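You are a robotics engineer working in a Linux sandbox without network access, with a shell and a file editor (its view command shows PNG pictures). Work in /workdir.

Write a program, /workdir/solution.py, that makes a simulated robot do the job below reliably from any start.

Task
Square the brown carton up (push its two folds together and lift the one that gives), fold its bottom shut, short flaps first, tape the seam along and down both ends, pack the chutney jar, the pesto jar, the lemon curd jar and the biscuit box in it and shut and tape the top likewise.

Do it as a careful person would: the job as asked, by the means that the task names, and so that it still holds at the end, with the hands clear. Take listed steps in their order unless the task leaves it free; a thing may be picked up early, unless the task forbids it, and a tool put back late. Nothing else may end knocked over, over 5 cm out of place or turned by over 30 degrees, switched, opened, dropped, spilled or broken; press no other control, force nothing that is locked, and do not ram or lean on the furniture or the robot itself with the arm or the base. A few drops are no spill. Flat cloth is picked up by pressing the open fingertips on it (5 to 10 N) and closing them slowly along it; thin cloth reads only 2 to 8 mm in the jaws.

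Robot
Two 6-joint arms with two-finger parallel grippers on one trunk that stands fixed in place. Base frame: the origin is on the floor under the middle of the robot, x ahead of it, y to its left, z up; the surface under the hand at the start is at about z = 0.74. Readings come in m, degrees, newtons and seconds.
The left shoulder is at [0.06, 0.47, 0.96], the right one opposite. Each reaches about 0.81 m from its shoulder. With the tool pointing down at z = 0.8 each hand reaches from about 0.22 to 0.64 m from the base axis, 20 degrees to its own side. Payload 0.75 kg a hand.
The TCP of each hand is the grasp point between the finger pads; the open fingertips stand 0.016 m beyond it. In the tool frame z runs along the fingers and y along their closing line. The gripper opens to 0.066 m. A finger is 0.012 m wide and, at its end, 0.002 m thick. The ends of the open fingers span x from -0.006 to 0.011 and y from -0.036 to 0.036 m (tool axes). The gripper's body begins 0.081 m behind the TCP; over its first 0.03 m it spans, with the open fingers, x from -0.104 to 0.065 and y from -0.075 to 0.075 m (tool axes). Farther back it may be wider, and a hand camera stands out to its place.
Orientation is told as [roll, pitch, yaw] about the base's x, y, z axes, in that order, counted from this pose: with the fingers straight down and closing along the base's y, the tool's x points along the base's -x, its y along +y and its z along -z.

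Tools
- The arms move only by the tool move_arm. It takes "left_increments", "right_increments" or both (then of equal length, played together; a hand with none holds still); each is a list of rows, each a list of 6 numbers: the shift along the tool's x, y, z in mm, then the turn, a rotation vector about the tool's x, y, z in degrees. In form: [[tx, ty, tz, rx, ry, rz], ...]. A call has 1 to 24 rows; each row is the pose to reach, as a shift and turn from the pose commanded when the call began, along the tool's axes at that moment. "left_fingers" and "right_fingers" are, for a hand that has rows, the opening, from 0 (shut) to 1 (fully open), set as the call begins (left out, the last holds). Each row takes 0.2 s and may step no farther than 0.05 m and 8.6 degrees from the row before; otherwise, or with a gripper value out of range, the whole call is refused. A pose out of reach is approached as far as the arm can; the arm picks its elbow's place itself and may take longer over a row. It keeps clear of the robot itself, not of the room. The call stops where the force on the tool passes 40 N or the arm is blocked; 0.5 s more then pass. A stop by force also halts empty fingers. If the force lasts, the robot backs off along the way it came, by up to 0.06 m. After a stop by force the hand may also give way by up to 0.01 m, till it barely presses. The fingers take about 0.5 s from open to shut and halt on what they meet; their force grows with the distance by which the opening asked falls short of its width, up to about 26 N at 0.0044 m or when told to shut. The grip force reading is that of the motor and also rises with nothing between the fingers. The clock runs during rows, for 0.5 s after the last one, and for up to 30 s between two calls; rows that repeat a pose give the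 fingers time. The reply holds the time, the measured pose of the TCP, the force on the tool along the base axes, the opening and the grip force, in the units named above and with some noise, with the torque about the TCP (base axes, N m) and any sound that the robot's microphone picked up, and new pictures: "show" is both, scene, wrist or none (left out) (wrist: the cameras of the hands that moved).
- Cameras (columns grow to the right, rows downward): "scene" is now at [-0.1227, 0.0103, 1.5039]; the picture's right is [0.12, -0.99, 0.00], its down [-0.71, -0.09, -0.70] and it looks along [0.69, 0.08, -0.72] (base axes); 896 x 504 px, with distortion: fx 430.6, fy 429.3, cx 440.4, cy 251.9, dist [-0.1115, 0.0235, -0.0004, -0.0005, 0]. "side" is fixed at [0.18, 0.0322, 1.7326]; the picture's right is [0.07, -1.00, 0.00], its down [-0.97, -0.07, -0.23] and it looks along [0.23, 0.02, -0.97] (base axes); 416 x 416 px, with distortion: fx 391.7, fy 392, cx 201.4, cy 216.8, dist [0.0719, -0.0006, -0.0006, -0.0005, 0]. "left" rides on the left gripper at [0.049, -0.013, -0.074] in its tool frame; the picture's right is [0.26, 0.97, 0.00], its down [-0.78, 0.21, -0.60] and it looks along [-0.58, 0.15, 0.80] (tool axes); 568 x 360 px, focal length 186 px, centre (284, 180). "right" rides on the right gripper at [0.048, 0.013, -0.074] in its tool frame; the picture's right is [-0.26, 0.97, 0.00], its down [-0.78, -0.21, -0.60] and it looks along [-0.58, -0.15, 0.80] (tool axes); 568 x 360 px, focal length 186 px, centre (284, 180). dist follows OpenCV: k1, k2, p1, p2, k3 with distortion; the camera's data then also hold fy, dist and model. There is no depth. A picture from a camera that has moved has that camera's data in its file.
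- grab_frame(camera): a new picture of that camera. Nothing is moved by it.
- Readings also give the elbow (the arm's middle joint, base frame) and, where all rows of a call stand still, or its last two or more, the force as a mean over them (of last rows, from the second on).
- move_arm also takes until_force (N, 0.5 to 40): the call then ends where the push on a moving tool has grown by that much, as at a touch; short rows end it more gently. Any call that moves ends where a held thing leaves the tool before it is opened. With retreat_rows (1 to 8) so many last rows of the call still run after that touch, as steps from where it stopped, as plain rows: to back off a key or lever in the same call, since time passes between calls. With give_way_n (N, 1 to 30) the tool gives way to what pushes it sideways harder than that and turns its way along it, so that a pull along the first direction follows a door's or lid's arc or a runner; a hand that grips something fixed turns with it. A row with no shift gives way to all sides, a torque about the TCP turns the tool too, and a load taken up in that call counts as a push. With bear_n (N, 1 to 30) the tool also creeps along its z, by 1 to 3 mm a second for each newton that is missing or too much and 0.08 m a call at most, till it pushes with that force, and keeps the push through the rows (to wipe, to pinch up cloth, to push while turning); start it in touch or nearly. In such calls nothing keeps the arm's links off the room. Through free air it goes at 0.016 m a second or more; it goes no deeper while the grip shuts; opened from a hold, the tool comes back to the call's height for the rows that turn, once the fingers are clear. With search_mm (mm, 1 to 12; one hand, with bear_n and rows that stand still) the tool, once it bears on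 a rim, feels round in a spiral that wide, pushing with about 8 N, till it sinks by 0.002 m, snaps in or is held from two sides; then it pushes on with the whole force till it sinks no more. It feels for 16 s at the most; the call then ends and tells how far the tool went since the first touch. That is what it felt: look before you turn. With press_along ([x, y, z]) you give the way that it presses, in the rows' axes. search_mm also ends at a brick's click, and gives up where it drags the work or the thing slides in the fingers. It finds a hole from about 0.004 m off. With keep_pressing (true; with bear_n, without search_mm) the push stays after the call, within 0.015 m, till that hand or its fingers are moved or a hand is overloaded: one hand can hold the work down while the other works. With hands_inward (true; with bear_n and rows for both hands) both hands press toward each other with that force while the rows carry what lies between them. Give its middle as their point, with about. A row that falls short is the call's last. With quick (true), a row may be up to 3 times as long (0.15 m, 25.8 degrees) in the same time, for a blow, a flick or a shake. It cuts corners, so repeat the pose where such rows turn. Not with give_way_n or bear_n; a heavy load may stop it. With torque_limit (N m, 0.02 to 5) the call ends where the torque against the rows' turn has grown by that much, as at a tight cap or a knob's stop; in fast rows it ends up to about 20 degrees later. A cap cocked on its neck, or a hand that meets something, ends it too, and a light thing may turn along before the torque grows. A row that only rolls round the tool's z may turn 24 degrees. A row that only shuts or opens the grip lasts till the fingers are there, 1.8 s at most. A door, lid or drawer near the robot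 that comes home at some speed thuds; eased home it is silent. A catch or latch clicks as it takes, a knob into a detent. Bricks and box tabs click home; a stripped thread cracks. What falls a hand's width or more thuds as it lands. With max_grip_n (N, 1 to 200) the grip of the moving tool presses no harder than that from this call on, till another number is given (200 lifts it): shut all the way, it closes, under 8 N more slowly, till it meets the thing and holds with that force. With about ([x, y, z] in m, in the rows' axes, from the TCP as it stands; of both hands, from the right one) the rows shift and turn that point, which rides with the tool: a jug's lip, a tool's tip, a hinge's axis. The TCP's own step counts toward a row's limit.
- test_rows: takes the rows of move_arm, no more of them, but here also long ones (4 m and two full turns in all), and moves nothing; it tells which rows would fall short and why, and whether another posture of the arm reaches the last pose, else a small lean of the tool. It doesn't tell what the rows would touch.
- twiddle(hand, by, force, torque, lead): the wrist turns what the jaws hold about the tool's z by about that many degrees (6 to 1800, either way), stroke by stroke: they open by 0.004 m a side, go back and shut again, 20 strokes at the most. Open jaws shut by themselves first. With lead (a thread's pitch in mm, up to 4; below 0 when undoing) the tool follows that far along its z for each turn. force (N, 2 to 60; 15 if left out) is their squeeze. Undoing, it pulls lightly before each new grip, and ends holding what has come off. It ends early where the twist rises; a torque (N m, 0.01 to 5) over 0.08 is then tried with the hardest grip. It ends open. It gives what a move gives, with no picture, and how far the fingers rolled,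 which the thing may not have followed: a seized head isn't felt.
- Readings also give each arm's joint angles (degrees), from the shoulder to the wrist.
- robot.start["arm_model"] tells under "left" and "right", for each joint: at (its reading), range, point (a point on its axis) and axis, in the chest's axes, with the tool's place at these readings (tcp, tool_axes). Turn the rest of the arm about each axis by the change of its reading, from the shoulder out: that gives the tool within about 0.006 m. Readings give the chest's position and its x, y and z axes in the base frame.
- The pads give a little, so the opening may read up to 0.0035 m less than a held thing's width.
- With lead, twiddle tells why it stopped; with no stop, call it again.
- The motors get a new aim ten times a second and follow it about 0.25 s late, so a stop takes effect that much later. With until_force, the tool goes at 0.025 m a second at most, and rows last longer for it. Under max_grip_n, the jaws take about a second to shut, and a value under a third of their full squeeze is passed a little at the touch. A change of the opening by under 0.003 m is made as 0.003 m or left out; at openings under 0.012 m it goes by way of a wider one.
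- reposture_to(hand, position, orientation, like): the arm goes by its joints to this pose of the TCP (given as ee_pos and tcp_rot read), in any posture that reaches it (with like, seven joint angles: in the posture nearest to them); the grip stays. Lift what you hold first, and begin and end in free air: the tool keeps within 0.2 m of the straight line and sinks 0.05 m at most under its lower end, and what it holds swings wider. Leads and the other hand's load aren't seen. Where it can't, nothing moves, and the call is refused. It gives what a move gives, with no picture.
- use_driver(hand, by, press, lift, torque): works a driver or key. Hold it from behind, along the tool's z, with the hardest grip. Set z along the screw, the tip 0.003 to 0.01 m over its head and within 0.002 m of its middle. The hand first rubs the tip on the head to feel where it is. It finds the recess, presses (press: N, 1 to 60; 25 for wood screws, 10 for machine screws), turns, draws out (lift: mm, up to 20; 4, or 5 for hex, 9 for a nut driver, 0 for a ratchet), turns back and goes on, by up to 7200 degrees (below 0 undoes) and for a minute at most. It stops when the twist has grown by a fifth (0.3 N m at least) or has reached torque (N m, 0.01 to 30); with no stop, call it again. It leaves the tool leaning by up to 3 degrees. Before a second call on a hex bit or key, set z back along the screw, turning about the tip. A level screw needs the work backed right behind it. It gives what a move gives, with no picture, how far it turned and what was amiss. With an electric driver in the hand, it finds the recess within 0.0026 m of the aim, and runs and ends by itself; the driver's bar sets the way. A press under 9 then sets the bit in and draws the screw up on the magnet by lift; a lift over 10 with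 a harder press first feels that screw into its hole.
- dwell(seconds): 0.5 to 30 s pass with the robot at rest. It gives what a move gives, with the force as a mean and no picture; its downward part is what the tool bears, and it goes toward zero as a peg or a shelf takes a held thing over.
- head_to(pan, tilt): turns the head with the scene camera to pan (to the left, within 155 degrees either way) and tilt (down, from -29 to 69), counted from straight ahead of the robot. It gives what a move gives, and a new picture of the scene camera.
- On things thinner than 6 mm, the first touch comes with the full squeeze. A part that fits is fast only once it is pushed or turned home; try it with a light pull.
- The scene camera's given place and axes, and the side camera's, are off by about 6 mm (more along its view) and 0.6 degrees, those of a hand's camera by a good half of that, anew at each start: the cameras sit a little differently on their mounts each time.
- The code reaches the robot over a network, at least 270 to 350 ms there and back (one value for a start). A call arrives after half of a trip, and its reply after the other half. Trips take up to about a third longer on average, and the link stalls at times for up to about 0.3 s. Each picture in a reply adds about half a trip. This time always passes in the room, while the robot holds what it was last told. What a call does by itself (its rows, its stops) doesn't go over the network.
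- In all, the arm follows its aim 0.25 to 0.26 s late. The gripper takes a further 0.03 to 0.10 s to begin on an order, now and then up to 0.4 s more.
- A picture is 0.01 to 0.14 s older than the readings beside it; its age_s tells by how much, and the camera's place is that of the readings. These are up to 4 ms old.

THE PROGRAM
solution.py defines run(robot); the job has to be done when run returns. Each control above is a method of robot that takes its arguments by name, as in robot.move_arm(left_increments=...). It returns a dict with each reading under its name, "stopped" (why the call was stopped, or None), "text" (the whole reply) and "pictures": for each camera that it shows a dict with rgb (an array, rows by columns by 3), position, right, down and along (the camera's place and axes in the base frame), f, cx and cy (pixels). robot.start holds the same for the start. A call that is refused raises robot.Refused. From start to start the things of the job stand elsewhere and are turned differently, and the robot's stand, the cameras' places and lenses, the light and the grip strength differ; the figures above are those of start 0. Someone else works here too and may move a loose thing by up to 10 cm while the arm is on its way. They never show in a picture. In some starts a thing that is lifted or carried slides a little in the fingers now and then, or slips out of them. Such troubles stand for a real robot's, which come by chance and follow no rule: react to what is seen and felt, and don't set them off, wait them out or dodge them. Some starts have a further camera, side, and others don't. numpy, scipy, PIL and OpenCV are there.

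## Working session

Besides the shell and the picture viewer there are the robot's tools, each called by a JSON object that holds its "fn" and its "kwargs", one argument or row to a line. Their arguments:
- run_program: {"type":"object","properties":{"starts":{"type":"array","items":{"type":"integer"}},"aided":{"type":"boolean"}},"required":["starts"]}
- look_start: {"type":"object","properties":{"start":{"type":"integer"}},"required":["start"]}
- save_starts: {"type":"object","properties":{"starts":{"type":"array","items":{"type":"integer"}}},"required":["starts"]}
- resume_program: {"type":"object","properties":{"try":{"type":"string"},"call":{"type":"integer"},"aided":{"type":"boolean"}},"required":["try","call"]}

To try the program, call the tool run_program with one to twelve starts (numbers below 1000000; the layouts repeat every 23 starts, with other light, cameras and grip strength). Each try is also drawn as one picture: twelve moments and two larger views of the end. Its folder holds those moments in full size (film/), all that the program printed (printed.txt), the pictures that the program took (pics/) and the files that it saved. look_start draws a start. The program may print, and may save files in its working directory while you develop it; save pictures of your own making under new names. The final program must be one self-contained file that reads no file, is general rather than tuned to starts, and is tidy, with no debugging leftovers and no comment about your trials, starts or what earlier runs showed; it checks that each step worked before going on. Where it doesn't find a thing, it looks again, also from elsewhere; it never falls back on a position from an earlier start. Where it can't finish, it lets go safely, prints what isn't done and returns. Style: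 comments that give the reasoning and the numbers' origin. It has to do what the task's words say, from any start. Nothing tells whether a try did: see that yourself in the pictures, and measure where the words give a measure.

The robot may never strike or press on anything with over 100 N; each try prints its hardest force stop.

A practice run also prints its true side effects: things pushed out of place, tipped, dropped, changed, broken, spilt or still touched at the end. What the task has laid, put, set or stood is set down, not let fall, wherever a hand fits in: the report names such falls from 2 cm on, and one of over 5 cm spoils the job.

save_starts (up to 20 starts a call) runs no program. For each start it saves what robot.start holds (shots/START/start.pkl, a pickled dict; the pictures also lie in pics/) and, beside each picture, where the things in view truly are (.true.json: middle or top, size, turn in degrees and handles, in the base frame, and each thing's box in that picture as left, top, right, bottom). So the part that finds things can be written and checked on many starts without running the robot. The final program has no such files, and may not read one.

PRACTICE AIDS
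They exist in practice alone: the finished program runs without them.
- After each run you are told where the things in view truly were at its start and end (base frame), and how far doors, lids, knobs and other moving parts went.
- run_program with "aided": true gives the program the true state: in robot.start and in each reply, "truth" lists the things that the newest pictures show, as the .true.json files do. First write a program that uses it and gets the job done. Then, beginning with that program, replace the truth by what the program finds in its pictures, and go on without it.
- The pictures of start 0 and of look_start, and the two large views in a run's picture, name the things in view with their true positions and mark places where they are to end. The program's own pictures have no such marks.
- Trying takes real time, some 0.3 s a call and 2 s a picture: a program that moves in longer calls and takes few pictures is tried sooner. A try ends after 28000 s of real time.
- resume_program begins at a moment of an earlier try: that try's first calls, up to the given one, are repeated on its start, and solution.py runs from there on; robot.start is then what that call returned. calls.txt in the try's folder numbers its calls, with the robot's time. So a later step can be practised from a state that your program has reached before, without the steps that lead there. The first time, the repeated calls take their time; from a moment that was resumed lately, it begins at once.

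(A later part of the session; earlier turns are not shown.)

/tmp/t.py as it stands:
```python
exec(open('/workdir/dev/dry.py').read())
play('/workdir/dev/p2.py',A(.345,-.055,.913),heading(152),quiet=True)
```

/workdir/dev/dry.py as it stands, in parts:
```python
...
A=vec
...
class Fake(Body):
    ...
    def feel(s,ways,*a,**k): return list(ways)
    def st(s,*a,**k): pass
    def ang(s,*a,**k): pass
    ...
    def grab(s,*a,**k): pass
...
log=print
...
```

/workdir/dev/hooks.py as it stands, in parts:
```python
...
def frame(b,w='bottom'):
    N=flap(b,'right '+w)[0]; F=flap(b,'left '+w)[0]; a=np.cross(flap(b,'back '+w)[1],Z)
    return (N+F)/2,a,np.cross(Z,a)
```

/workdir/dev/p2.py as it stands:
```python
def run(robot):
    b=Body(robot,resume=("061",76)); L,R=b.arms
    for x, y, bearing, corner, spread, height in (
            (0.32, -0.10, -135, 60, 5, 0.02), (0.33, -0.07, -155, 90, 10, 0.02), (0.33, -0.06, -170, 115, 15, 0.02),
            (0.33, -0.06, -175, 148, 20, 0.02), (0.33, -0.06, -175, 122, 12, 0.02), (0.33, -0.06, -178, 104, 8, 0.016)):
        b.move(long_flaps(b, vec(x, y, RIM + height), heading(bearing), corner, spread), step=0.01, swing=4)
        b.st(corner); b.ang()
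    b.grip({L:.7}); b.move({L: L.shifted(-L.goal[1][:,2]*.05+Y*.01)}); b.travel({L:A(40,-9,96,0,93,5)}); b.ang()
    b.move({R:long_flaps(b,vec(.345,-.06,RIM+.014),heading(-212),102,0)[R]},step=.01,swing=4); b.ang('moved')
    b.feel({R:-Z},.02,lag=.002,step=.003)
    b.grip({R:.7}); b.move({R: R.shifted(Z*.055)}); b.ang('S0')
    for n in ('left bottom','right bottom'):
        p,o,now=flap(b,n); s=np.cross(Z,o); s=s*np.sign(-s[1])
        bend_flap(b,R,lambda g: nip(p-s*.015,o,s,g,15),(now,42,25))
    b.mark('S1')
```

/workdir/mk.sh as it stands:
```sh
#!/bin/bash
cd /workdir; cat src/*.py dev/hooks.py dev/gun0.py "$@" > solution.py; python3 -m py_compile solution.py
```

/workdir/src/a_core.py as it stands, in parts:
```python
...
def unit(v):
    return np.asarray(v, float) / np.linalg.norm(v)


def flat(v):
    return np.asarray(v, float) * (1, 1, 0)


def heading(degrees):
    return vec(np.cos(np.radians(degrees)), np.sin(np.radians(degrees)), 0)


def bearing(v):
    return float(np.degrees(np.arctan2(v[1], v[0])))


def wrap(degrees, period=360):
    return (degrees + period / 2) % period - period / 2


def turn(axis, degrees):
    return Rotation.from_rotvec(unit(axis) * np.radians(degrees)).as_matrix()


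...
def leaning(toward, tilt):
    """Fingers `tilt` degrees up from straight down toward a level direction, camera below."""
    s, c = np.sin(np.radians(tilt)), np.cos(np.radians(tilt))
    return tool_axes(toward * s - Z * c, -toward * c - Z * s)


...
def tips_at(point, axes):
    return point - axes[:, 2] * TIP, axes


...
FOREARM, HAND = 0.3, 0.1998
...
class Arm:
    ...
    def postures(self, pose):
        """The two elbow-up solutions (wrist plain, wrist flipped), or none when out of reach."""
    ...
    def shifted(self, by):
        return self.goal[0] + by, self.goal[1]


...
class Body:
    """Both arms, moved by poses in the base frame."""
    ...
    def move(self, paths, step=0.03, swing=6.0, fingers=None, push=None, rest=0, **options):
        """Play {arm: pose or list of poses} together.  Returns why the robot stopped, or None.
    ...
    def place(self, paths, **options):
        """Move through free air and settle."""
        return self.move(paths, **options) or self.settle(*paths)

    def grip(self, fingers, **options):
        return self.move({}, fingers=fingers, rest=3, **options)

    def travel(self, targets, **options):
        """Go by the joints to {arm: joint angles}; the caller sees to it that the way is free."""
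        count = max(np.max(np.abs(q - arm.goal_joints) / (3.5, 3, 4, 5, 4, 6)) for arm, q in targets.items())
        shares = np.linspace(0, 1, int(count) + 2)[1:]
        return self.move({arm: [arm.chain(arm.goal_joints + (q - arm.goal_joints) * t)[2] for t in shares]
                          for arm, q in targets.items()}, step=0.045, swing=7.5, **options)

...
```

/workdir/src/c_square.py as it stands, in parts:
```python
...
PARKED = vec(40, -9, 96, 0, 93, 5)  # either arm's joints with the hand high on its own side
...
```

```bash
cd /workdir && cat dev/dry.py dev/t.py dev/pack.py dev/cam.py dev/lay.py dev/mont.py
```

```text
import glob,os
for f in sorted(glob.glob('/workdir/src/*.py')): exec(open(f).read())
np.set_printoptions(precision=3,suppress=True,linewidth=200)
A=vec
def jp(q): return ' '.join('%5.0f'%x for x in q) if q is not None else 'none'
def dry(arm,q,poses,show=3):
    cur=arm.chain(q)[2]; k=0; worst=(999,999,0)
    for p in poses:
        n=int(max(np.linalg.norm(p[0]-cur[0])/.03,np.linalg.norm(rotvec(cur[1].T@p[1]))/6))+1
        for s in between(cur,p,n):
            q2=arm.nearest(s,q)
            if q2 is None: print('unreachable',s[0]); return None
            worst=(min(worst[0],room(q2)),min(worst[1],abs(q2[4])),max(worst[2],np.abs(q2-q).max())); q=q2; k+=1
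            if show and k%show==0: print('  ',jp(q),s[0])
        cur=p
    print('end',jp(q),'room %.0f minq5 %.0f maxstep %.0f'%worst); return q
def low(arm,q):
    p,R=arm.chain(q)[2]
    pts=[A(0,y,.016) for y in(-.036,.036)]+[A(x,y,z) for x,y,z in((0,.075,-.085),(0,-.075,-.085),(-.104,0,-.085),(-.104,0,-.125),(.065,0,-.08))]
    P=np.array([p+R@t for t in pts]); return P[P[:,2].argmin()]
def jdry(arm,q0,q1):
    for t in np.linspace(0,1,7): q=q0+(q1-q0)*t; print('  ',jp(q),arm.chain(q)[2][0],'low',low(arm,q))
R=Arm('right');L=Arm('left')
def _box(x,y,z,d=.012):
    g=[np.linspace(a,b,int(abs(b-a)/d)+2) for a,b in(x,y,z)]; P=np.stack(np.meshgrid(*g,indexing='ij'),-1).reshape(-1,3)
    return P[np.any([np.isclose(P[:,i],e) for i,r in enumerate((x,y,z)) for e in r],0)]
def handpts(arm): return np.vstack([_box((-.023,.023),(-.075,.075),(-.111,-.081)),_box((-.104,-.04),(-.022,.022),(-.13,-.085)),_box((.037,.065),(.013*arm.sign-.013,.013*arm.sign+.013),(-.088,-.06)),_box((-.035,.035),(-.035,.035),(-.22,-.111))])
HP={R:handpts(R),L:handpts(L)}
OBST={}
GAP={R:.066,L:.066}
def fingerpts(g):
    P=[]
    for z in np.linspace(.016,-.081,12):
        t=(.016-z)/.075; w=.002+.03*min(t*1.2,1); x=.006+.014*min(t,1)
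        P+=[(i,sg*(g/2+j),z) for sg in(1,-1) for i in(-x,0,x) for j in np.linspace(0,w,4)]
    return np.array(P)
def gunpts():
    P=[(e,n,z) for e in np.linspace(-.153,-.033,12) for n in(-.03,-.006) for z in(-.012,.012)]
    P+=[(.04+.051*np.cos(t),.0115+.051*np.sin(t),z) for t in np.linspace(0,6.28,24) for z in(-.025,0,.025)]
    if os.environ.get('ROLLER'): P+=[(.141+.012*np.cos(t),-.0505+.012*np.sin(t),z) for t in np.linspace(0,6.28,8) for z in(-.025,0,.025)]
    return (np.array(P)-(.141,-.0505,0))@G.T+ROLLER
def clear(arm,q):
    p,Rm=arm.chain(q)[2]; P=p+HP[arm]@Rm.T; o={}
    if arm.nose[0]>.05: P=np.vstack([P,p+gunpts()@Rm.T])
    for n,(c,ax,h) in OBST.items():
        d=np.abs((P-c)@ax)-h; o[n]=(np.linalg.norm(np.maximum(d,0),axis=1)+np.minimum(d.max(1),0)).min()
    return o,np.vstack([P,p+fingerpts(GAP[arm])@Rm.T])
def carton_obst(M,a,up=.078):
    ax=np.column_stack([a,np.cross(Z,a),Z]); top=M[2]+up
    OBST['box']=(A(M[0],M[1],(top+.74)/2),ax,A(.104,.079,(top-.74)/2))
OBST['plat']=(A(0,0,.6),np.eye(3),A(.2,.6,.225))
class Fake(Body):
    """Plays a routine offline and reports the joints."""
    def __init__(s,ql,qr,quiet=False):
        s.left,s.right=s.arms=L,R; s.quiet=quiet; s.worst={}; s.T={}; s.n=0
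        for a,q in((L,ql),(R,qr)): a.joints=A(*q); a.pose=a.chain(a.joints)[2]; a.gap=.0035; a.force=np.zeros(3); a.take_stock()
        s.tr={L:[],R:[]}
        for a in s.arms:
            def aim(pose,fade=True,a=a,f=Arm.aim):
                q0=a.goal_joints; r=f(a,pose,fade); s.tr[a].append((a.goal_joints,np.abs(a.goal_joints-q0).max())); return r
            a.aim=aim
    def send(s,rows,fingers=None,**o):
        from scipy.spatial import cKDTree
        for a,f in (fingers or {}).items(): GAP[a]=.066*f
        n=max(len(s.tr[a]) for a in s.arms); cl={a:{} for a in s.arms}; hh=9
        for i in range(n):
            PP=[]
            for a in s.arms:
                o,P=clear(a,s.tr[a][min(i,len(s.tr[a])-1)][0] if s.tr[a] else a.goal_joints); PP.append(P)
                for k,v in o.items(): cl[a][k]=min(v,cl[a].get(k,9))
            hh=min(hh,cKDTree(PP[0]).query(PP[1])[0].min())
        for a in rows:
            a.pose=a.goal; a.joints=a.goal_joints; a.sent=rows[a][-1]; t=s.tr[a]; s.tr[a]=[]
            if not t: continue
            w=min(room(q) for q,_ in t),min(abs(q[4]) for q,_ in t),max(d for _,d in t),min(np.hypot(*(a.chain(q)[1]-a.shoulder)[:2]) for q,_ in t),min(low(a,q)[2] for q,_ in t)
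            bad=w[0]<8 or w[1]<20 or w[2]>17 or w[3]<.14 or hh<.012 or min(cl[a].values())<.008
            if (bad or not s.quiet) and len(t)>1: print(a.name[0],jp(a.joints),a.tips,'room %.0f q5 %.0f step %.0f rad %.2f low %.3f'%w,'hh %.3f'%hh,*['%s %.3f'%kv for kv in cl[a].items() if kv[1]<.03],'<<<<' if bad else '')
    def call(s,*a,**k): return {}
    def feel(s,ways,*a,**k): return list(ways)
    def st(s,*a,**k): pass
    def ang(s,*a,**k): pass
    def mark(s,*a,**k): pass
    def grab(s,*a,**k): pass
def dump(*a): pass
log=print
def fake_from(run,n,quiet=False):
    import pickle
    H=pickle.load(open(glob.glob('/workdir/runs/%s*/hist.pkl'%run)[0],'rb')); st=pickle.loads(H[n])
    b=Fake(st['left']['goal_joints'],st['right']['goal_joints'],quiet); b.T=st['T']; b.extra=st['extra']; GAP[L]=st['left']['gap']; GAP[R]=st['right']['gap']; return b
def play(f,M=None,a=None,quiet=False):
    """dry-run an experiment file; M,a override the truth's carton pose."""
    import re
    src=open(f).read(); m=re.search(r'resume=\("(\d+)",(\d+)\)',src); g=globals()
    h=open('/workdir/dev/hooks.py').read(); exec(h[h.index('def flat_frame'):].replace('def dump','def dump_'),g); exec(open('/workdir/dev/gun0.py').read(),g); g['gun']=g['gunat']=lambda *a,**k:0*Z
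    if M is not None:
        def flap(b,n):
            s=np.cross(Z,a); o={'left':-a,'right':a,'back':s,'front':-s}[n.split()[0]]
            return M+o*(.1017 if abs(o@a)>.5 else .0767)+Z*.004*(abs(o@a)<.5),o,0
        g['flap']=flap
    g['BB']=fake_from(m[1],int(m[2]),quiet)
    try: carton_obst(*g['frame'](g['BB'],os.environ.get('W','bottom'))[:2],float(os.environ.get('UP',.078)))
    except Exception as e: print('no carton',e)
    exec(re.sub(r'Body\(robot,resume=\("\d+",\d+\)\)','BB',src),g); g['run'](None)
def scan(tag,arm,poses):
    q=None; o=[]
    for p in poses:
        q2=(arm.postures(p) or [None])[0] if q is None else arm.nearest(p,q)
        o.append(jp(q2)); q=q2 if q2 is not None else q
    print(tag,arm.name[0],' |'.join(o))
import sys
exec(open('/workdir/dev/dry.py').read())
v=[a for a in sys.argv[2:] if ',' in a]
k={}
if v: x=[float(t) for t in v[0].split(',')]; k=dict(M=A(*x[:3]),a=heading(x[3]))
play(sys.argv[1],quiet='v' not in sys.argv[2:],**k)
import sys
exec(open('/workdir/dev/dry.py').read())
from scipy.optimize import minimize
FLOOR=.747; TOP=.841
def fing(g):
    P=[]
    for h in np.arange(0,.1,.006):
        w=min(.002+.47*h,.031); x=min(.006+.2*h,.02)
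        P+=[(i,sg*(g/2+w),.016-h) for sg in(1,-1) for i in(-x,x)]
    return np.array(P)
BODY=np.vstack([_box((-.022,.022),(-.075,.075),(-.111,-.081),.015),_box((-.104,-.04),(-.022,.022),(-.13,-.085),.015),_box((.033,.065),(-.029,.003),(-.09,-.058),.016)])
def sbox(P,c,ax,h):
    d=np.abs((P-c)@ax)-h; return np.linalg.norm(np.maximum(d,0),axis=1)+np.minimum(d.max(1),0)
def walls(P,gam):
    """clearance to walls and flaps; everything below them is solid (the hand comes from above)"""
    o=[]
    for out,half,wid,g in ((X,.096,.075,gam[0]),(-X,.096,.075,gam[1]),(-Y,.071,.1,gam[2]),(Y,.071,.1,gam[3])):
        u=P@out-half; z=P[:,2]-TOP; v=np.abs(P@np.cross(Z,out))-wid
        s,c=np.sin(np.radians(g)),np.cos(np.radians(g))
        t=np.clip(u*s+z*c,0,.074); df=np.hypot(u-t*s,z-t*c); dw=np.hypot(u,z-np.minimum(z,0))
        d=np.minimum(df,dw); under=(u>0)&(u*c-z*s>0)&(z<.074*c)&(u<.074*s+.004)
        d=np.where(under,-np.minimum(d,.074*c-z),d)
        o.append(np.where(v>0,np.hypot(np.maximum(d,0),v),d).min())
    return min(o)
def item_pts(kind):
    if kind=='j': return np.array([(.026*np.cos(t),.026*np.sin(t),z) for t in np.linspace(0,6.283,16,endpoint=False) for z in(0,.035,.069)])
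    return _box((-.0425,.0425),(-.0225,.0225),(0,.06),.02)
IT={k:item_pts(k) for k in 'jb'}; HT={'j':.069,'b':.06}; WD={'j':.052,'b':.045}
def sitem(P,kind,x):
    c=A(x[0],x[1],FLOOR+HT[kind]/2)
    if kind=='b': return sbox(P,c,turn(Z,x[2]),A(.0425,.0225,.03)).min()
    d=np.c_[np.hypot(*(P-c)[:,:2].T)-.026,np.abs(P[:,2]-c[2])-.0345]; return (np.linalg.norm(np.maximum(d,0),axis=1)+np.minimum(d.max(1),0)).min()
def slot(kind,x,depth=.018):
    """x = a,s,yaw of camera side,tilt(camera down +),roll"""
    Ri=turn(Z,x[2])@turn(X,x[4]); o=A(x[0],x[1],FLOOR+WD[kind]/2*abs(np.sin(np.radians(x[4]))))
    ax=Ri@leaning(-X,x[3]); tip=o+Ri@Z*(HT[kind]-depth)
    return (tip-ax[:,2]*TIP,ax),o+IT[kind]@Ri.T
def terms(kinds,xs,gam,M,ah):
    T=[]; W=turn(Z,ah)
    for i,(k,x) in enumerate(zip(kinds,xs)):
        (p,ax),I=slot(k,x); F=p+fing(WD[k]+.004)@ax.T; B=p+BODY@ax.T
        wr=M+W@(p-ax[:,2]*HAND)
        t=dict(fw=walls(F,gam)+.004,bw=walls(B,gam)-.002,iw=min(.094-np.abs(I[:,0]).max(),.069-np.abs(I[:,1]).max()),reach=.598-np.linalg.norm(wr-L.shoulder),fi=1,ii=1,bi=1)
        for k2,x2 in zip(kinds[:i],xs[:i]):
            t['fi']=min(t['fi'],sitem(F,k2,x2)+.004); t['bi']=min(t['bi'],sitem(B,k2,x2)); t['ii']=min(t['ii'],sitem(I[I[:,2]<FLOOR+.055],k2,x2)-.002)
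        T.append(t)
    return T
SC=A(.01,.01,10,10,10)
def opt(kinds,x0,gam,M=A(.335,-.06,0),ah=150,rmax=12,tmin=None):
    def cons(v):
        xs=v[:-1].reshape(4,5)*SC; return np.array([c for t in terms(kinds,xs,gam,M,ah) for c in t.values()])*1000-v[-1]
    v0=np.r_[(np.array(x0)/SC).ravel(),0]
    bd=[b for i in range(4) for b in [(-7,7),(-5,5),(None,None),((tmin or [-15]*4)[i]/10,4),(-rmax/10,rmax/10)]]+[(None,None)]
    r=minimize(lambda v:-v[-1]+.01*np.sum((v[:-1].reshape(4,5)[:,4])**2),v0,constraints=dict(type='ineq',fun=cons),bounds=bd,method='SLSQP',options=dict(maxiter=60,eps=.02))
    xs=r.x[:-1].reshape(4,5)*SC; return cons(np.r_[r.x[:-1],0]).min(),xs
def show(kinds,xs,gam,M=A(.335,-.06,0),ah=150):
    for k,x,t in zip(kinds,xs,terms(kinds,xs,gam,M,ah)): print('   ',k,(x[:2]*1000).round(0),x[2:].round(0),{n:round(v*1000) for n,v in t.items() if v<.03})
if __name__=='__main__':
    from multiprocessing import Pool
    NL,NR,FL,FR=(.036,-.035),(.036,.035),(-.036,-.035),(-.036,.035)
    def job(a):
        kinds,gam,seed=a; rg=np.random.default_rng(seed); pos=[[NL,NR,FL,FR][i] for i in rg.permutation(4)]
        x0=[(*p,(rg.choice([0,-90,-45]) if k=='j' else rg.choice([0,0,-90])),15,0) for p,k in zip(pos,kinds)]
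        try: return opt(kinds,x0,gam)
        except Exception as e: return -99,None
    import os; print(os.cpu_count())
    for gam in ((25,25,25,25),(45,50,50,50)):
      for kinds in ('bjjj','jjjb'):
        with Pool() as P: res=sorted(P.map(job,[(kinds,gam,s) for s in range(24)]),key=lambda r:-r[0])
        print(gam,kinds,[round(r[0],1) for r in res[:8]])
        for r in res[:2]: show(kinds,r[1],gam); print()
import json,numpy as np,cv2
def load(f):
    c=json.load(open(f[:-4]+'.json')); c={k:(np.array(v) if isinstance(v,list) else v) for k,v in c.items()}
    c['rgb']=cv2.imread(f)[:,:,::-1].copy(); return c
def K(c): return np.array([[c['f'],0,c['cx']],[0,c.get('fy',c['f']),c['cy']],[0,0,1.]])
def Rm(c): return np.array([c['right'],c['down'],c['along']])
def proj(c,P):
    X=(np.atleast_2d(P)-c['position'])@Rm(c).T
    return cv2.projectPoints(X,np.zeros(3),np.zeros(3),K(c),np.array(c.get('dist',[0.]*5),float))[0].reshape(-1,2)
def ray(c,px):
    n=cv2.undistortPoints(np.array(px,float).reshape(-1,1,2),K(c),np.array(c.get('dist',[0.]*5),float)).reshape(-1,2)
    return np.c_[n,np.ones(len(n))]@Rm(c)
def onz(c,px,z):
    d=ray(c,px); return c['position']+d*((z-c['position'][2])/d[:,2])[:,None]
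def ortho(c,o,ex,ey,n,m,s):
    j,i=np.meshgrid(np.arange(n)-n/2,np.arange(m)-m/2)
    P=o+j[...,None]*s*ex-i[...,None]*s*ey
    uv=proj(c,P.reshape(-1,3)).reshape(m,n,2).astype(np.float32)
    return cv2.remap(c['rgb'],uv[...,0],uv[...,1],cv2.INTER_CUBIC)
import json,glob,numpy as np,cv2
def truth(s):
    T={}
    for f in sorted(glob.glob(f'/workdir/shots/{s}/pics/*.true.json')):
        d=json.load(open(f))
        for t in (d if isinstance(d,list) else d.get('things',d)): T[t['name']]=t
    return T
if __name__=='__main__':
  S=330; W=np.full((4*S*3//4+20,6*S*4//5*1+100,3),255,np.uint8)
  tiles=[]
  for s in range(23):
    T=truth(s); im=np.full((200,330,3),255,np.uint8)
    px=lambda p:(int(165-p[1]*280),int(230-p[0]*280))
    for x in np.arange(.2,.81,.1): cv2.line(im,px((x,-.6)),px((x,.6)),(230,230,230))
    for y in np.arange(-.5,.51,.1): cv2.line(im,px((.1,y)),px((.8,y)),(230,230,230) if abs(y)>.01 else (150,150,150))
    def rect(c,a,b,yaw,col):
        u=np.array([np.cos(np.radians(yaw)),np.sin(np.radians(yaw))]); v=np.array([-u[1],u[0]])
        cv2.polylines(im,[np.array([px(np.array(c[:2])+u*i*a/2+v*j*b/2) for i,j in((1,1),(1,-1),(-1,-1),(-1,1))])],1,col)
    i=T['brown carton inside']; yaw=i['yaw']; u=np.array([np.cos(np.radians(yaw)),np.sin(np.radians(yaw))]); c={'centre':list((np.array(i['top'][:2])+.0445*np.array([-u[1],u[0]])).round(3))}
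    rect(np.array(c['centre'][:2])+u*.075,.35,.249,yaw,(30,90,160))
    for n,t in T.items():
        if 'carton' in n or 'size' not in t: continue
        rect(t['centre'],*t['size'][:2],t['yaw'],(0,0,255) if 'gun' in n else (0,140,0))
    cv2.putText(im,str(s),(3,15),0,.5,(0,0,0)); tiles.append(im)
    pass
  tiles.append(tiles[0]*0+255)
  cv2.imwrite('/workdir/v/a.png',np.vstack([np.hstack(tiles[i*5:i*5+5]+[tiles[-1]]*(5-len(tiles[i*5:i*5+5]))) for i in range(5)]))
#!/usr/bin/env python3
"""mont.py RUN PATTERN [scale] [cols] [crop l,t,r,b] [slice a:b] -> v/m.png"""
import sys,glob,os
from PIL import Image,ImageDraw
run=sys.argv[1]
if run=='last': run=sorted(glob.glob('/workdir/runs/*'),key=os.path.getmtime)[-1]
elif not os.path.isdir(run): run=glob.glob('/workdir/runs/'+run+'*')[0]
fs=[]
for p in sys.argv[2].split(','): fs+=glob.glob(run+'/pics/*'+p+'*.png') if '/' not in p else glob.glob(run+'/'+p+'*.png')
fs=sorted(set(fs))
sc=float(sys.argv[3]) if len(sys.argv)>3 else 1
cols=int(sys.argv[4]) if len(sys.argv)>4 else 3
crop=tuple(map(int,sys.argv[5].split(','))) if len(sys.argv)>5 and sys.argv[5]!='-' else None
if len(sys.argv)>6: fs=eval('fs['+sys.argv[6]+']')
ims=[]
for f in fs:
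    im=Image.open(f).convert('RGB')
    if crop and ('scene' in f or 'film' in f or len(sys.argv[2].split(','))==1): im=im.crop(crop)
    im=im.resize((int(im.width*sc),int(im.height*sc)),Image.LANCZOS); ImageDraw.Draw(im).text((3,3),os.path.basename(f)[:-4],fill=(0,0,255)); ims.append(im)
w=max(i.width for i in ims);h=max(i.height for i in ims)
W=Image.new('RGB',(w*min(cols,len(ims)),h*((len(ims)+cols-1)//cols)))
for k,i in enumerate(ims): W.paste(i,(k%cols*w,k//cols*h))
W.save('/workdir/v/m.png'); print(run,len(ims),W.size)
```

```bash
cd /workdir
cat > dev/r5.py <<'E'
def within_reach(arm,pose,span=.592):
    p,ax=pose; out=unit(flat(p-arm.shoulder))
    for t in range(46):
        Rr=turn(np.cross(out,Z),t)@ax
        if np.linalg.norm(p-Rr[:,2]*HAND-arm.shoulder)<=span: break
    return p,Rr
SLOTS={'b':(22,-33,1,-1,-9),0:(-59,-15,-37,12,-7),1:(-21,34,-95,21,-1),2:(59,33,-93,15,9)}
HT={'j':.069,'b':.06}; WD={'j':.052,'b':.045}
def slot(M,a,kind,x,up=0):
    W=turn(Z,bearing(a)); Ri=W@turn(Z,x[2])@turn(X,x[4])
    o=flat(M)+W@A(x[0],x[1],0)/1000+Z*(.748+up+WD[kind]/2*abs(np.sin(np.radians(x[4]))))
    return tips_at(o+Ri@Z*(HT[kind]-.018),Ri@leaning(-X,x[3]))
def item(b,n):
    t=b.T[n]; log('    ',n,t['centre'],t['yaw'],t['tilt'],'old' if t['at']<b.n-1 else '')
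def run(robot):
    b=Body(robot,resume=("093",394)); L,R=b.arms
    M,a,s=frame(b,'top'); log(list(b.T))
    names=[n for k in('biscuit','lemon','pesto','chutney') for n in b.T if k in n and 'size' in b.T[n]]
    spare=flat(A(*b.T[names[1]]['centre'])); j=0
    b.grip({L:1})
    for n in names:
        t=b.T[n]; kind='b' if 'biscuit' in n else 'j'; x=SLOTS['b' if kind=='b' else j]; j+=kind=='j'
        g=flat(A(*t['centre']))+Z*(.744+HT[kind]-.018); out=unit(flat(g-L.shoulder))
        if kind=='b': out=heading(bearing(out)+wrap(t['yaw']+90-bearing(out),180))
        want=tips_at(g,leaning(out,x[3])); tilt=x[3]
        def ok(p): return np.linalg.norm(p[0]+Z*.03-p[1][:,2]*HAND-L.shoulder)<.596
        while not ok(tips_at(g,leaning(out,tilt))): tilt+=1
        P=tips_at(g,leaning(out,tilt)); log(n,'tilt',tilt,x[3])
        b.travel({L:L.postures(within_reach(L,(P[0]-P[1][:,2]*.05+Z*.09,P[1])))[0]},fingers={L:1}); b.grab('left')
        b.place({L:(P[0]-P[1][:,2]*.045,P[1])}); b.grab('left')
        b.move({L:P},step=.012); b.grab('left'); b.grip({L:0},max_grip_n=12 if kind=='b' else 200); b.st('grip',[L]); b.grab('left'); item(b,n)
        if tilt>x[3]+6:
            g=spare+Z*g[2]; out=unit(flat(g-L.shoulder))
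            b.move({L:[L.shifted(Z*.02),tips_at(g+Z*.02,leaning(out,tilt))]},step=.02); b.move({L:tips_at(g,leaning(out,tilt))},step=.008)
            b.grip({L:1}); b.place({L:tips_at(g,leaning(out,x[3]))},swing=4); b.grip({L:0}); b.st('regrip',[L]); b.grab('left'); item(b,n)
        b.move({L:[within_reach(L,L.shifted(Z*.04)),within_reach(L,L.shifted(Z*.1-out*.03))]},step=.015); b.st('lifted',[L])
        S=slot(M,a,kind,x); near=unit(flat(L.shoulder-M))
        b.move({L:[within_reach(L,(flat(M)+near*.22+Z*1.0,L.goal[1])),within_reach(L,(flat(M)+near*.08+Z*1.0,S[1]))]},step=.02)
        b.move({L:within_reach(L,(flat(M*.3+S[0]*.7)+Z*.95,S[1]))},step=.015)
        b.place({L:within_reach(L,slot(M,a,kind,x,.085),.598)},step=.012); b.st('over',[L]); b.grab('left'); item(b,n); b.ang()
        b.move({L:slot(M,a,kind,x,.012)},step=.01); b.st('low',[L]); b.grab('left'); item(b,n)
        b.feel({L:-Z},.024,lag=.003,step=.004); b.st('down',[L]); b.ang(); item(b,n)
        b.grip({L:min(1,(WD[kind]+.009)/.066)}); b.grab('left'); item(b,n)
        b.move({L:[L.shifted(Z*.02-L.goal[1][:,2]*.02),within_reach(L,(flat(M*.5+S[0]*.5)+Z*.94,S[1])),within_reach(L,(flat(M)+near*.08+Z*.97,S[1]))]},step=.012); b.grab('left'); b.ang('out'); item(b,n)
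        if robot: M,a,s=frame(b,'top')
    b.travel({L:PARKED}); b.grab('side'); b.ang('packed')
    for n in names: item(b,n)
E
W=top python3 dev/t.py dev/r5.py v 2>&1 | cut -c1-170 | head -90
```

```text
['brown carton', 'chutney jar', 'brown carton inside', 'pesto jar', 'lemon curd jar', 'biscuit box', 'brown carton back bottom flap', 'brown carton back wall', 'brown car
biscuit box tilt -1 -1
l    32    22    82     0    77    23 [0.448 0.229 0.926] room 34 q5 77 step 3 rad 0.33 low 0.926 hh 0.354 
l    32    29    90     0    62    22 [0.448 0.229 0.831] room 41 q5 62 step 4 rad 0.46 low 0.831 hh 0.378 
l    32    34    92     0    55    22 [0.447 0.229 0.786] room 36 q5 55 step 2 rad 0.46 low 0.786 hh 0.408 
     biscuit box [0.447, 0.229, 0.774] 81.0 0 
l    33    20    94     0    67    24 [0.417 0.234 0.886] room 38 q5 57 step 2 rad 0.43 low 0.799 hh 0.385 
l    64    42    38    -7   106    37 [0.306 0.012 0.984] room 20 q5 68 step 13 rad 0.38 low 0.894 hh 0.128 
l    64    47    38    -7    90    38 [ 0.34  -0.039  0.934] room 23 q5 90 step 3 rad 0.54 low 0.933 hh 0.122 
l    64    56    32    -7    96    37 [ 0.336 -0.028  0.878] room 14 q5 91 step 2 rad 0.56 low 0.873 hh 0.115 
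     biscuit box [0.447, 0.229, 0.774] 81.0 0 
l    63    62    34    -6    91    38 [ 0.335 -0.027  0.805] room 8 q5 91 step 1 rad 0.58 low 0.799 hh 0.120 box -0.041 <<<<
     biscuit box [0.447, 0.229, 0.774] 81.0 0 
     biscuit box [0.447, 0.229, 0.774] 81.0 0 
     biscuit box [0.447, 0.229, 0.774] 81.0 0 
l    64    42    44    -7   101    38 [0.306 0.012 0.954] room 7 q5 87 step 3 rad 0.54 low 0.809 hh 0.115 box -0.031 <<<<
     biscuit box [0.447, 0.229, 0.774] 81.0 0 
lemon curd jar tilt 12 12
l    28    25    77     0    66     0 [0.517 0.222 0.934] room 28 q5 66 step 3 rad 0.47 low 0.934 hh 0.146 
l    28    32    85     0    51     0 [0.518 0.221 0.839] room 38 q5 51 step 4 rad 0.48 low 0.839 hh 0.387 
l    28    37    84     0    47     0 [0.526 0.217 0.795] room 33 q5 47 step 1 rad 0.48 low 0.795 hh 0.419 
     lemon curd jar [0.526, 0.217, 0.778] 91.0 0 
l    28    24    87     0    57     0 [0.5   0.231 0.895] room 34 q5 48 step 2 rad 0.46 low 0.808 hh 0.397 
l    65    25    68    -7    76     1 [0.309 0.008 0.984] room 45 q5 57 step 6 rad 0.35 low 0.901 hh 0.125 
l    62    49    36    -7    77    -2 [ 0.382 -0.074  0.935] room 21 q5 74 step 6 rad 0.49 low 0.930 hh 0.082 
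l    60    56    31    -6    76    -3 [ 0.397 -0.077  0.887] room 14 q5 76 step 2 rad 0.57 low 0.882 hh 0.089 box 0.020 
     lemon curd jar [0.526, 0.217, 0.778] 91.0 0 
l    60    64    29    -6    75    -3 [ 0.397 -0.076  0.814] room 6 q5 75 step 1 rad 0.58 low 0.809 hh 0.132 box -0.047 <<<<
     lemon curd jar [0.526, 0.217, 0.778] 91.0 0 
     lemon curd jar [0.526, 0.217, 0.778] 91.0 0 
     lemon curd jar [0.526, 0.217, 0.778] 91.0 0 
l    65    25    73    -7    70     2 [0.309 0.008 0.954] room 7 q5 70 step 6 rad 0.48 low 0.819 hh 0.092 box -0.037 <<<<
     lemon curd jar [0.526, 0.217, 0.778] 91.0 0 
pesto jar tilt 21 21
l    26    33    65     0    60    -0 [0.589 0.212 0.932] room 37 q5 60 step 3 rad 0.48 low 0.932 hh 0.144 
l    26    39    73     0    46     0 [0.591 0.211 0.837] room 31 q5 46 step 4 rad 0.51 low 0.837 hh 0.406 
l    26    46    69     0    44     0 [0.605 0.204 0.795] room 24 q5 44 step 2 rad 0.52 low 0.795 hh 0.438 
     pesto jar [0.605, 0.204, 0.778] 82.0 0 
l    26    32    74     0    53     0 [0.578 0.217 0.895] room 25 q5 45 step 2 rad 0.50 low 0.808 hh 0.410 
l    55    26    67    19    78   -70 [0.303 0.005 0.985] room 41 q5 49 step 8 rad 0.33 low 0.900 hh 0.146 
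l    57    49    37    20    77   -68 [ 0.345 -0.091  0.936] room 21 q5 76 step 6 rad 0.50 low 0.931 hh 0.100 
l    57    57    31    19    79   -67 [ 0.346 -0.101  0.885] room 13 q5 77 step 2 rad 0.57 low 0.882 hh 0.102 box 0.009 
     pesto jar [0.605, 0.204, 0.778] 82.0 0 
l    57    66    28    19    77   -67 [ 0.346 -0.1    0.811] room 4 q5 77 step 1 rad 0.59 low 0.811 hh 0.112 box -0.049 <<<<
     pesto jar [0.605, 0.204, 0.778] 82.0 0 
     pesto jar [0.605, 0.204, 0.778] 82.0 0 
     pesto jar [0.605, 0.204, 0.778] 82.0 0 
l    55    27    71    20    73   -72 [0.303 0.005 0.955] room 5 q5 73 step 6 rad 0.49 low 0.820 hh 0.105 box -0.041 <<<<
     pesto jar [0.605, 0.204, 0.778] 82.0 0 
chutney jar tilt 25 15
l    24    50    37     0    67     0 [0.665 0.2   0.93 ] room 20 q5 67 step 3 rad 0.49 low 0.930 hh 0.159 
l    24    54    47     0    54     0 [0.667 0.2   0.836] room 16 q5 54 step 4 rad 0.57 low 0.836 hh 0.432 
l    24    64    35     0    56     0 [0.684 0.192 0.795] room 6 q5 54 step 4 rad 0.58 low 0.795 hh 0.460 <<<<
     chutney jar [0.684, 0.192, 0.778] 73.0 0 
l    28    30    98     0    28     0 [0.526 0.217 0.815] room 7 q5 28 step 14 rad 0.44 low 0.815 hh 0.434 <<<<
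l    28    32    98     0    25     0 [0.526 0.217 0.795] room 38 q5 25 step 1 rad 0.44 low 0.795 hh 0.437 
l    28    36    88     0    42     0 [0.526 0.217 0.795] room 34 q5 31 step 6 rad 0.45 low 0.795 hh 0.429 
     chutney jar [0.684, 0.192, 0.778] 73.0 0 
l    28    22    90     0    53     0 [0.5   0.231 0.895] room 36 q5 43 step 2 rad 0.44 low 0.808 hh 0.399 
l    55    36    50    17    95   -62 [0.301 0.008 0.985] room 31 q5 53 step 8 rad 0.34 low 0.901 hh 0.130 
l    59    49    36    18    89   -59 [ 0.3   -0.067  0.935] room 21 q5 89 step 3 rad 0.53 low 0.932 hh 0.091 
l    61    54    36    17    90   -57 [ 0.282 -0.067  0.887] room 16 q5 89 step 1 rad 0.57 low 0.882 hh 0.091 box 0.025 
     chutney jar [0.684, 0.192, 0.778] 73.0 0 
l    61    56    45    18    79   -61 [ 0.282 -0.067  0.814] room 14 q5 79 step 2 rad 0.58 low 0.809 hh 0.101 box -0.043 <<<<
     chutney jar [0.684, 0.192, 0.778] 73.0 0 
     chutney jar [0.684, 0.192, 0.778] 73.0 0 
     chutney jar [0.684, 0.192, 0.778] 73.0 0 
l    55    36    56    17    90   -64 [0.301 0.008 0.955] room 14 q5 80 step 4 rad 0.52 low 0.819 hh 0.099 box -0.036 <<<<
     chutney jar [0.684, 0.192, 0.778] 73.0 0 
l    40    -9    96     0    93     5 [0.299 0.27  1.066] room 33 q5 90 step 5 rad 0.31 low 0.960 hh 0.147 
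     biscuit box [0.447, 0.229, 0.774] 81.0 0 
     lemon curd jar [0.526, 0.217, 0.778] 91.0 0 
     pesto jar [0.605, 0.204, 0.778] 82.0 0 
     chutney jar [0.684, 0.192, 0.778] 73.0 0 
```

```bash
cd /workdir && ./mk.sh dev/r5.py
```

```text
(no output)
```

{"fn": "resume_program", "kwargs": {
  "try": "093_start0",
  "call": 394,
  "aided": true
}}

```text
start 0: the program ran to its end; ended at 781 s after 128 calls; force stops 0; side effects: none; picture: runs/094_start0/film.png
truly, at the start (base frame, m): brown carton middle [0.358, 0.006, 0.742], turned -72.0 degrees; chutney jar middle [0.684, 0.192, 0.778], turned 73.0 degrees; brown carton inside top [0.316, -0.008, 0.818], turned -72.0 degrees; pesto jar middle [0.605, 0.204, 0.778], turned 82.0 degrees; lemon curd jar middle [0.526, 0.217, 0.778], turned 91.0 degrees; biscuit box middle [0.447, 0.229, 0.774], turned 81.0 degrees; brown carton back bottom flap middle [0.319, -0.164, 0.751], turned to 0.0 degrees (shut 90.0, open 0.0); brown carton back wall middle [0.404, -0.137, 0.751], turned to 178.0 degrees (shut 90.0, open 0.0); brown carton front bottom flap middle [0.274, -0.021, 0.742], turned to 0.0 degrees (shut 90.0, open 0.0); brown carton left bottom flap middle [0.27, 0.004, 0.748], turned to 0.0 degrees (shut 90.0, open 0.0); brown carton left wall middle [0.351, 0.03, 0.748], turned to 2.0 degrees (shut 90.0, open 0.0); brown carton back top flap middle [0.488, -0.11, 0.751], turned to 0.0 degrees (shut 90.0, open 0.0); brown carton front top flap middle [0.443, 0.033, 0.742], turned to 0.0 degrees (shut 90.0, open 0.0); brown carton left top flap middle [0.432, 0.055, 0.748], turned to 0.0 degrees (shut 90.0, open 0.0); pantry tray middle [0.558, 0.212, 0.746], turned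 81.0 degrees
truly, at the end (base frame, m): brown carton middle [0.375, 0.009, 0.794], turned -27.0 degrees; chutney jar middle [0.28, -0.059, 0.782], turned -24.0 degrees; brown carton inside top [0.341, -0.059, 0.749], turned -27.0 degrees; pesto jar middle [0.347, -0.096, 0.781], turned -13.0 degrees; lemon curd jar middle [0.403, -0.065, 0.783], turned 51.0 degrees; biscuit box middle [0.343, -0.02, 0.777], turned 62.0 degrees; brown carton back top flap middle [0.304, -0.146, 0.877], turned to -25.3 degrees (shut 90.0, open 0.0); brown carton right top flap middle [0.448, -0.113, 0.875], turned to -24.1 degrees (shut 90.0, open 0.0); brown carton back wall middle [0.311, -0.131, 0.792], turned to 92.4 degrees (shut 90.0, open 0.0); brown carton front top flap middle [0.382, 0.023, 0.879], turned to -25.7 degrees (shut 90.0, open 0.0); brown carton left top flap middle [0.237, -0.009, 0.874], turned to -25.1 degrees (shut 90.0, open 0.0); brown carton right wall middle [0.434, -0.106, 0.793], turned to 87.6 degrees (shut 90.0, open 0.0); brown carton back bottom flap middle [0.329, -0.096, 0.742], turned to 89.9 degrees (shut 90.0, open 0.0); brown carton left wall middle [0.252, -0.015, 0.793], turned to 87.6 degrees (shut 90.0, open 0.0); brown carton right bottom flap middle [0.4, -0.09, 0.746], turned to 89.7 degrees (shut 90.0, open 0.0); brown carton left bottom flap middle [0.287, -0.03, 0.746], turned to 89.7 degrees (shut 90.0, open 0.0)
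truly, parts that move: brown carton back bottom flap turns from 90 (shut) to 0 (open) degrees: 0 at the start, 0 to 90 on the way, 89.9 at the end; brown carton back wall turns from 90 (shut) to 0 (open) degrees: 178 at the start, 92.4 to 178 on the way, 92.4 at the end; brown carton front bottom flap turns from 90 (shut) to 0 (open) degrees: 0 at the start, 0 to 89.4 on the way, 89.4 at the end; brown carton left bottom flap turns from 90 (shut) to 0 (open) degrees: 0 at the start, 0 to 89.7 on the way, 89.7 at the end; brown carton left wall turns from 90 (shut) to 0 (open) degrees: 2 at the start, 2 to 87.6 on the way, 87.6 at the end; brown carton back top flap turns from 90 (shut) to 0 (open) degrees: 0 at the start, -53.1 to 1.4 on the way, -25.3 at the end; brown carton front top flap turns from 90 (shut) to 0 (open) degrees: 0 at the start, -53.8 to 1.5 on the way, -25.7 at the end; brown carton left top flap turns from 90 (shut) to 0 (open) degrees: 0 at the start, -52.2 to 2 on the way, -25.1 at the end
```

```bash
cd /workdir && ./L 094 && python3 dev/mont.py 094 side 1.5 1 - -1: 
```

```text
/workdir/runs/094_start0/ 06:49
['brown carton', 'chutney jar', 'brown carton inside', 'pesto jar', 'lemon curd jar', 'biscuit box', 'brown carton back bottom flap', 'brown carton back wall', 'brown carton front bottom fla
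biscuit box tilt -1 -1
grip #403 l tip[0.446 0.231 0.785] lag[ 1. -2.  1.] F[ 4. -2.  9.] g0.0433
     biscuit box [0.447, 0.233, 0.774] 79.0 0 
lifted #405 l tip[0.418 0.234 0.884] lag[-1. -0.  2.] F[ 8. -5. -3.] g0.0433
over #409 l tip[ 0.336 -0.029  0.878] lag[0. 1. 0.] F[-7. 15. -3.] g0.0433
     biscuit box [0.34, -0.024, 0.867] 63.0 8 
 #411 baB=90 baT=-26 frB=89 frT=-26 leB=90 leT=-25 lw=88 riT=-24 | c [0.375, 0.009, 0.794] -27.0 91 
low #412 l tip[ 0.337 -0.03   0.805] lag[-2.  3.  0.] F[-8. 15. -1.] g0.0433
     biscuit box [0.341, -0.025, 0.794] 63.0 9 
down #418 l tip[ 0.341 -0.027  0.788] lag[-5. -1. -3.] F[ 6. -9. 12.] g0.0433
 #419 baB=90 baT=-25 frB=89 frT=-26 leB=90 leT=-25 lw=88 riB=90 | c [0.375, 0.01, 0.792] -27.0 89 
     biscuit box [0.342, -0.021, 0.779] 62.0 8 
     biscuit box [0.343, -0.019, 0.777] 63.0 5 
out #424 baB=90 baT=-25 frB=89 frT=-26 leB=90 leT=-25 lw=88 riT=-24 | c [0.375, 0.01, 0.792] -27.0 89 
     biscuit box [0.343, -0.02, 0.777] 62.0 4 
lemon curd jar tilt 12 12
grip #432 l tip[0.53  0.215 0.796] lag[-4.  2. -1.] F[-3.  2.  3.] g0.0504
     lemon curd jar [0.53, 0.218, 0.779] 91.0 1 
lifted #434 l tip[0.499 0.232 0.891] lag[ 1. -0.  4.] F[ 9. -5. -4.] g0.0504
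over #438 l tip[ 0.399 -0.076  0.887] lag[-1. -0.  0.] F[ 5. -9. -3.] g0.0504
     lemon curd jar [0.403, -0.071, 0.869] 56.0 8 
 #440 baB=90 baT=-25 frB=89 frT=-26 leT=-25 lw=88 riB=90 riT=-24 | c [0.375, 0.01, 0.792] -27.0 89 
low #441 l tip[ 0.399 -0.075  0.811] lag[-1. -0.  3.] F[-9. 15. -1.] g0.0504
     lemon curd jar [0.402, -0.069, 0.794] 57.0 7 
down #446 l tip[ 0.399 -0.075  0.802] lag[-1. -0. -5.] F[ 0. -0.  8.] g0.0506
 #447 baB=90 baT=-25 frB=89 frT=-26 leB=90 lw=88 riB=90 riT=-24 | c [0.375, 0.01, 0.792] -27.0 89 
     lemon curd jar [0.402, -0.068, 0.785] 57.0 8 
     lemon curd jar [0.403, -0.064, 0.782] 51.0 1 
out #452 baB=90 baT=-25 frB=89 frT=-26 leB=90 leT=-25 lw=88 riT=-24 | c [0.375, 0.01, 0.792] -27.0 89 
     lemon curd jar [0.403, -0.064, 0.782] 51.0 1 
pesto jar tilt 21 21
grip #460 l tip[0.607 0.201 0.796] lag[-2.  2. -0.] F[-0.  0.  2.] g0.0510
     pesto jar [0.607, 0.204, 0.779] 82.0 0 
lifted #462 l tip[0.576 0.216 0.89 ] lag[2. 1. 5.] F[12. -6. -4.] g0.0510
over #467 l tip[ 0.345 -0.098  0.881] lag[ 2. -1.  4.] F[ 12. -18.  -2.] g0.0510
     pesto jar [0.348, -0.095, 0.865] -14.0 5 
 #469 baB=90 baT=-25 frB=89 frT=-26 leT=-25 lw=88 riB=90 riT=-24 | c [0.375, 0.01, 0.792] -27.0 89 
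low #470 l tip[ 0.348 -0.099  0.809] lag[-1.  0.  2.] F[-8. 15. -1.] g0.0510
     pesto jar [0.351, -0.095, 0.793] -14.0 1 
down #476 l tip[ 0.347 -0.101  0.798] lag[-0.  2. -6.] F[-4.  7. 10.] g0.0510
 #477 baB=90 baT=-25 frB=89 frT=-26 leB=90 lw=88 riB=90 riT=-24 | c [0.375, 0.009, 0.794] -27.0 91 
     pesto jar [0.35, -0.096, 0.782] -13.0 1 
     pesto jar [0.347, -0.094, 0.782] -13.0 7 
out #482 baB=90 baT=-25 frB=89 frT=-26 leB=90 leT=-25 lw=88 riT=-24 | c [0.375, 0.01, 0.792] -27.0 89 
     pesto jar [0.347, -0.094, 0.782] -13.0 7 
chutney jar tilt 25 15
grip #490 l tip[0.684 0.191 0.794] lag[0. 0. 1.] F[-15.   7.   1.] g0.0506
     chutney jar [0.684, 0.193, 0.779] 73.0 0 
regrip #497 l tip[0.527 0.216 0.796] lag[-1.  1. -1.] F[ 3. -3.  7.] g0.0504
     chutney jar [0.525, 0.22, 0.779] 68.0 0 
lifted #499 l tip[0.498 0.232 0.89 ] lag[ 1. -0.  5.] F[ 9. -5. -3.] g0.0506
over #504 l tip[ 0.283 -0.067  0.885] lag[-0.  1.  2.] F[  8. -13.  -2.] g0.0506
     chutney jar [0.284, -0.059, 0.869] -23.0 10 
 #506 baB=90 baT=-25 frB=89 frT=-26 leB=90 leT=-25 lw=88 riT=-24 | c [0.375, 0.01, 0.792] -27.0 89 
low #507 l tip[ 0.283 -0.068  0.812] lag[0. 2. 3.] F[ 2. -2.  1.] g0.0506
     chutney jar [0.284, -0.061, 0.796] -23.0 10 
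down #513 l tip[ 0.282 -0.07   0.801] lag[ 2.  3. -7.] F[ 5. -6. 12.] g0.0504
 #514 baB=90 baT=-25 frB=89 frT=-26 leB=90 leT=-25 lw=88 riB=90 | c [0.375, 0.009, 0.794] -27.0 91 
     chutney jar [0.283, -0.061, 0.785] -23.0 10 
     chutney jar [0.28, -0.06, 0.783] -23.0 4 
out #519 baB=90 baT=-25 frB=89 frT=-26 leB=90 leT=-25 lw=88 riT=-24 | c [0.375, 0.009, 0.794] -27.0 91 
     chutney jar [0.28, -0.059, 0.782] -24.0 1 
packed #522 baB=90 baT=-25 frT=-26 leB=90 leT=-25 lw=88 riB=90 riT=-24 | c [0.375, 0.009, 0.794] -27.0 91 
     biscuit box [0.343, -0.02, 0.777] 62.0 4 
     lemon curd jar [0.403, -0.065, 0.783] 51.0 1 
     pesto jar [0.347, -0.096, 0.781] -13.0 8 
     chutney jar [0.28, -0.059, 0.782] -24.0 1 
/workdir/runs/094_start0 1 (624, 624)
```

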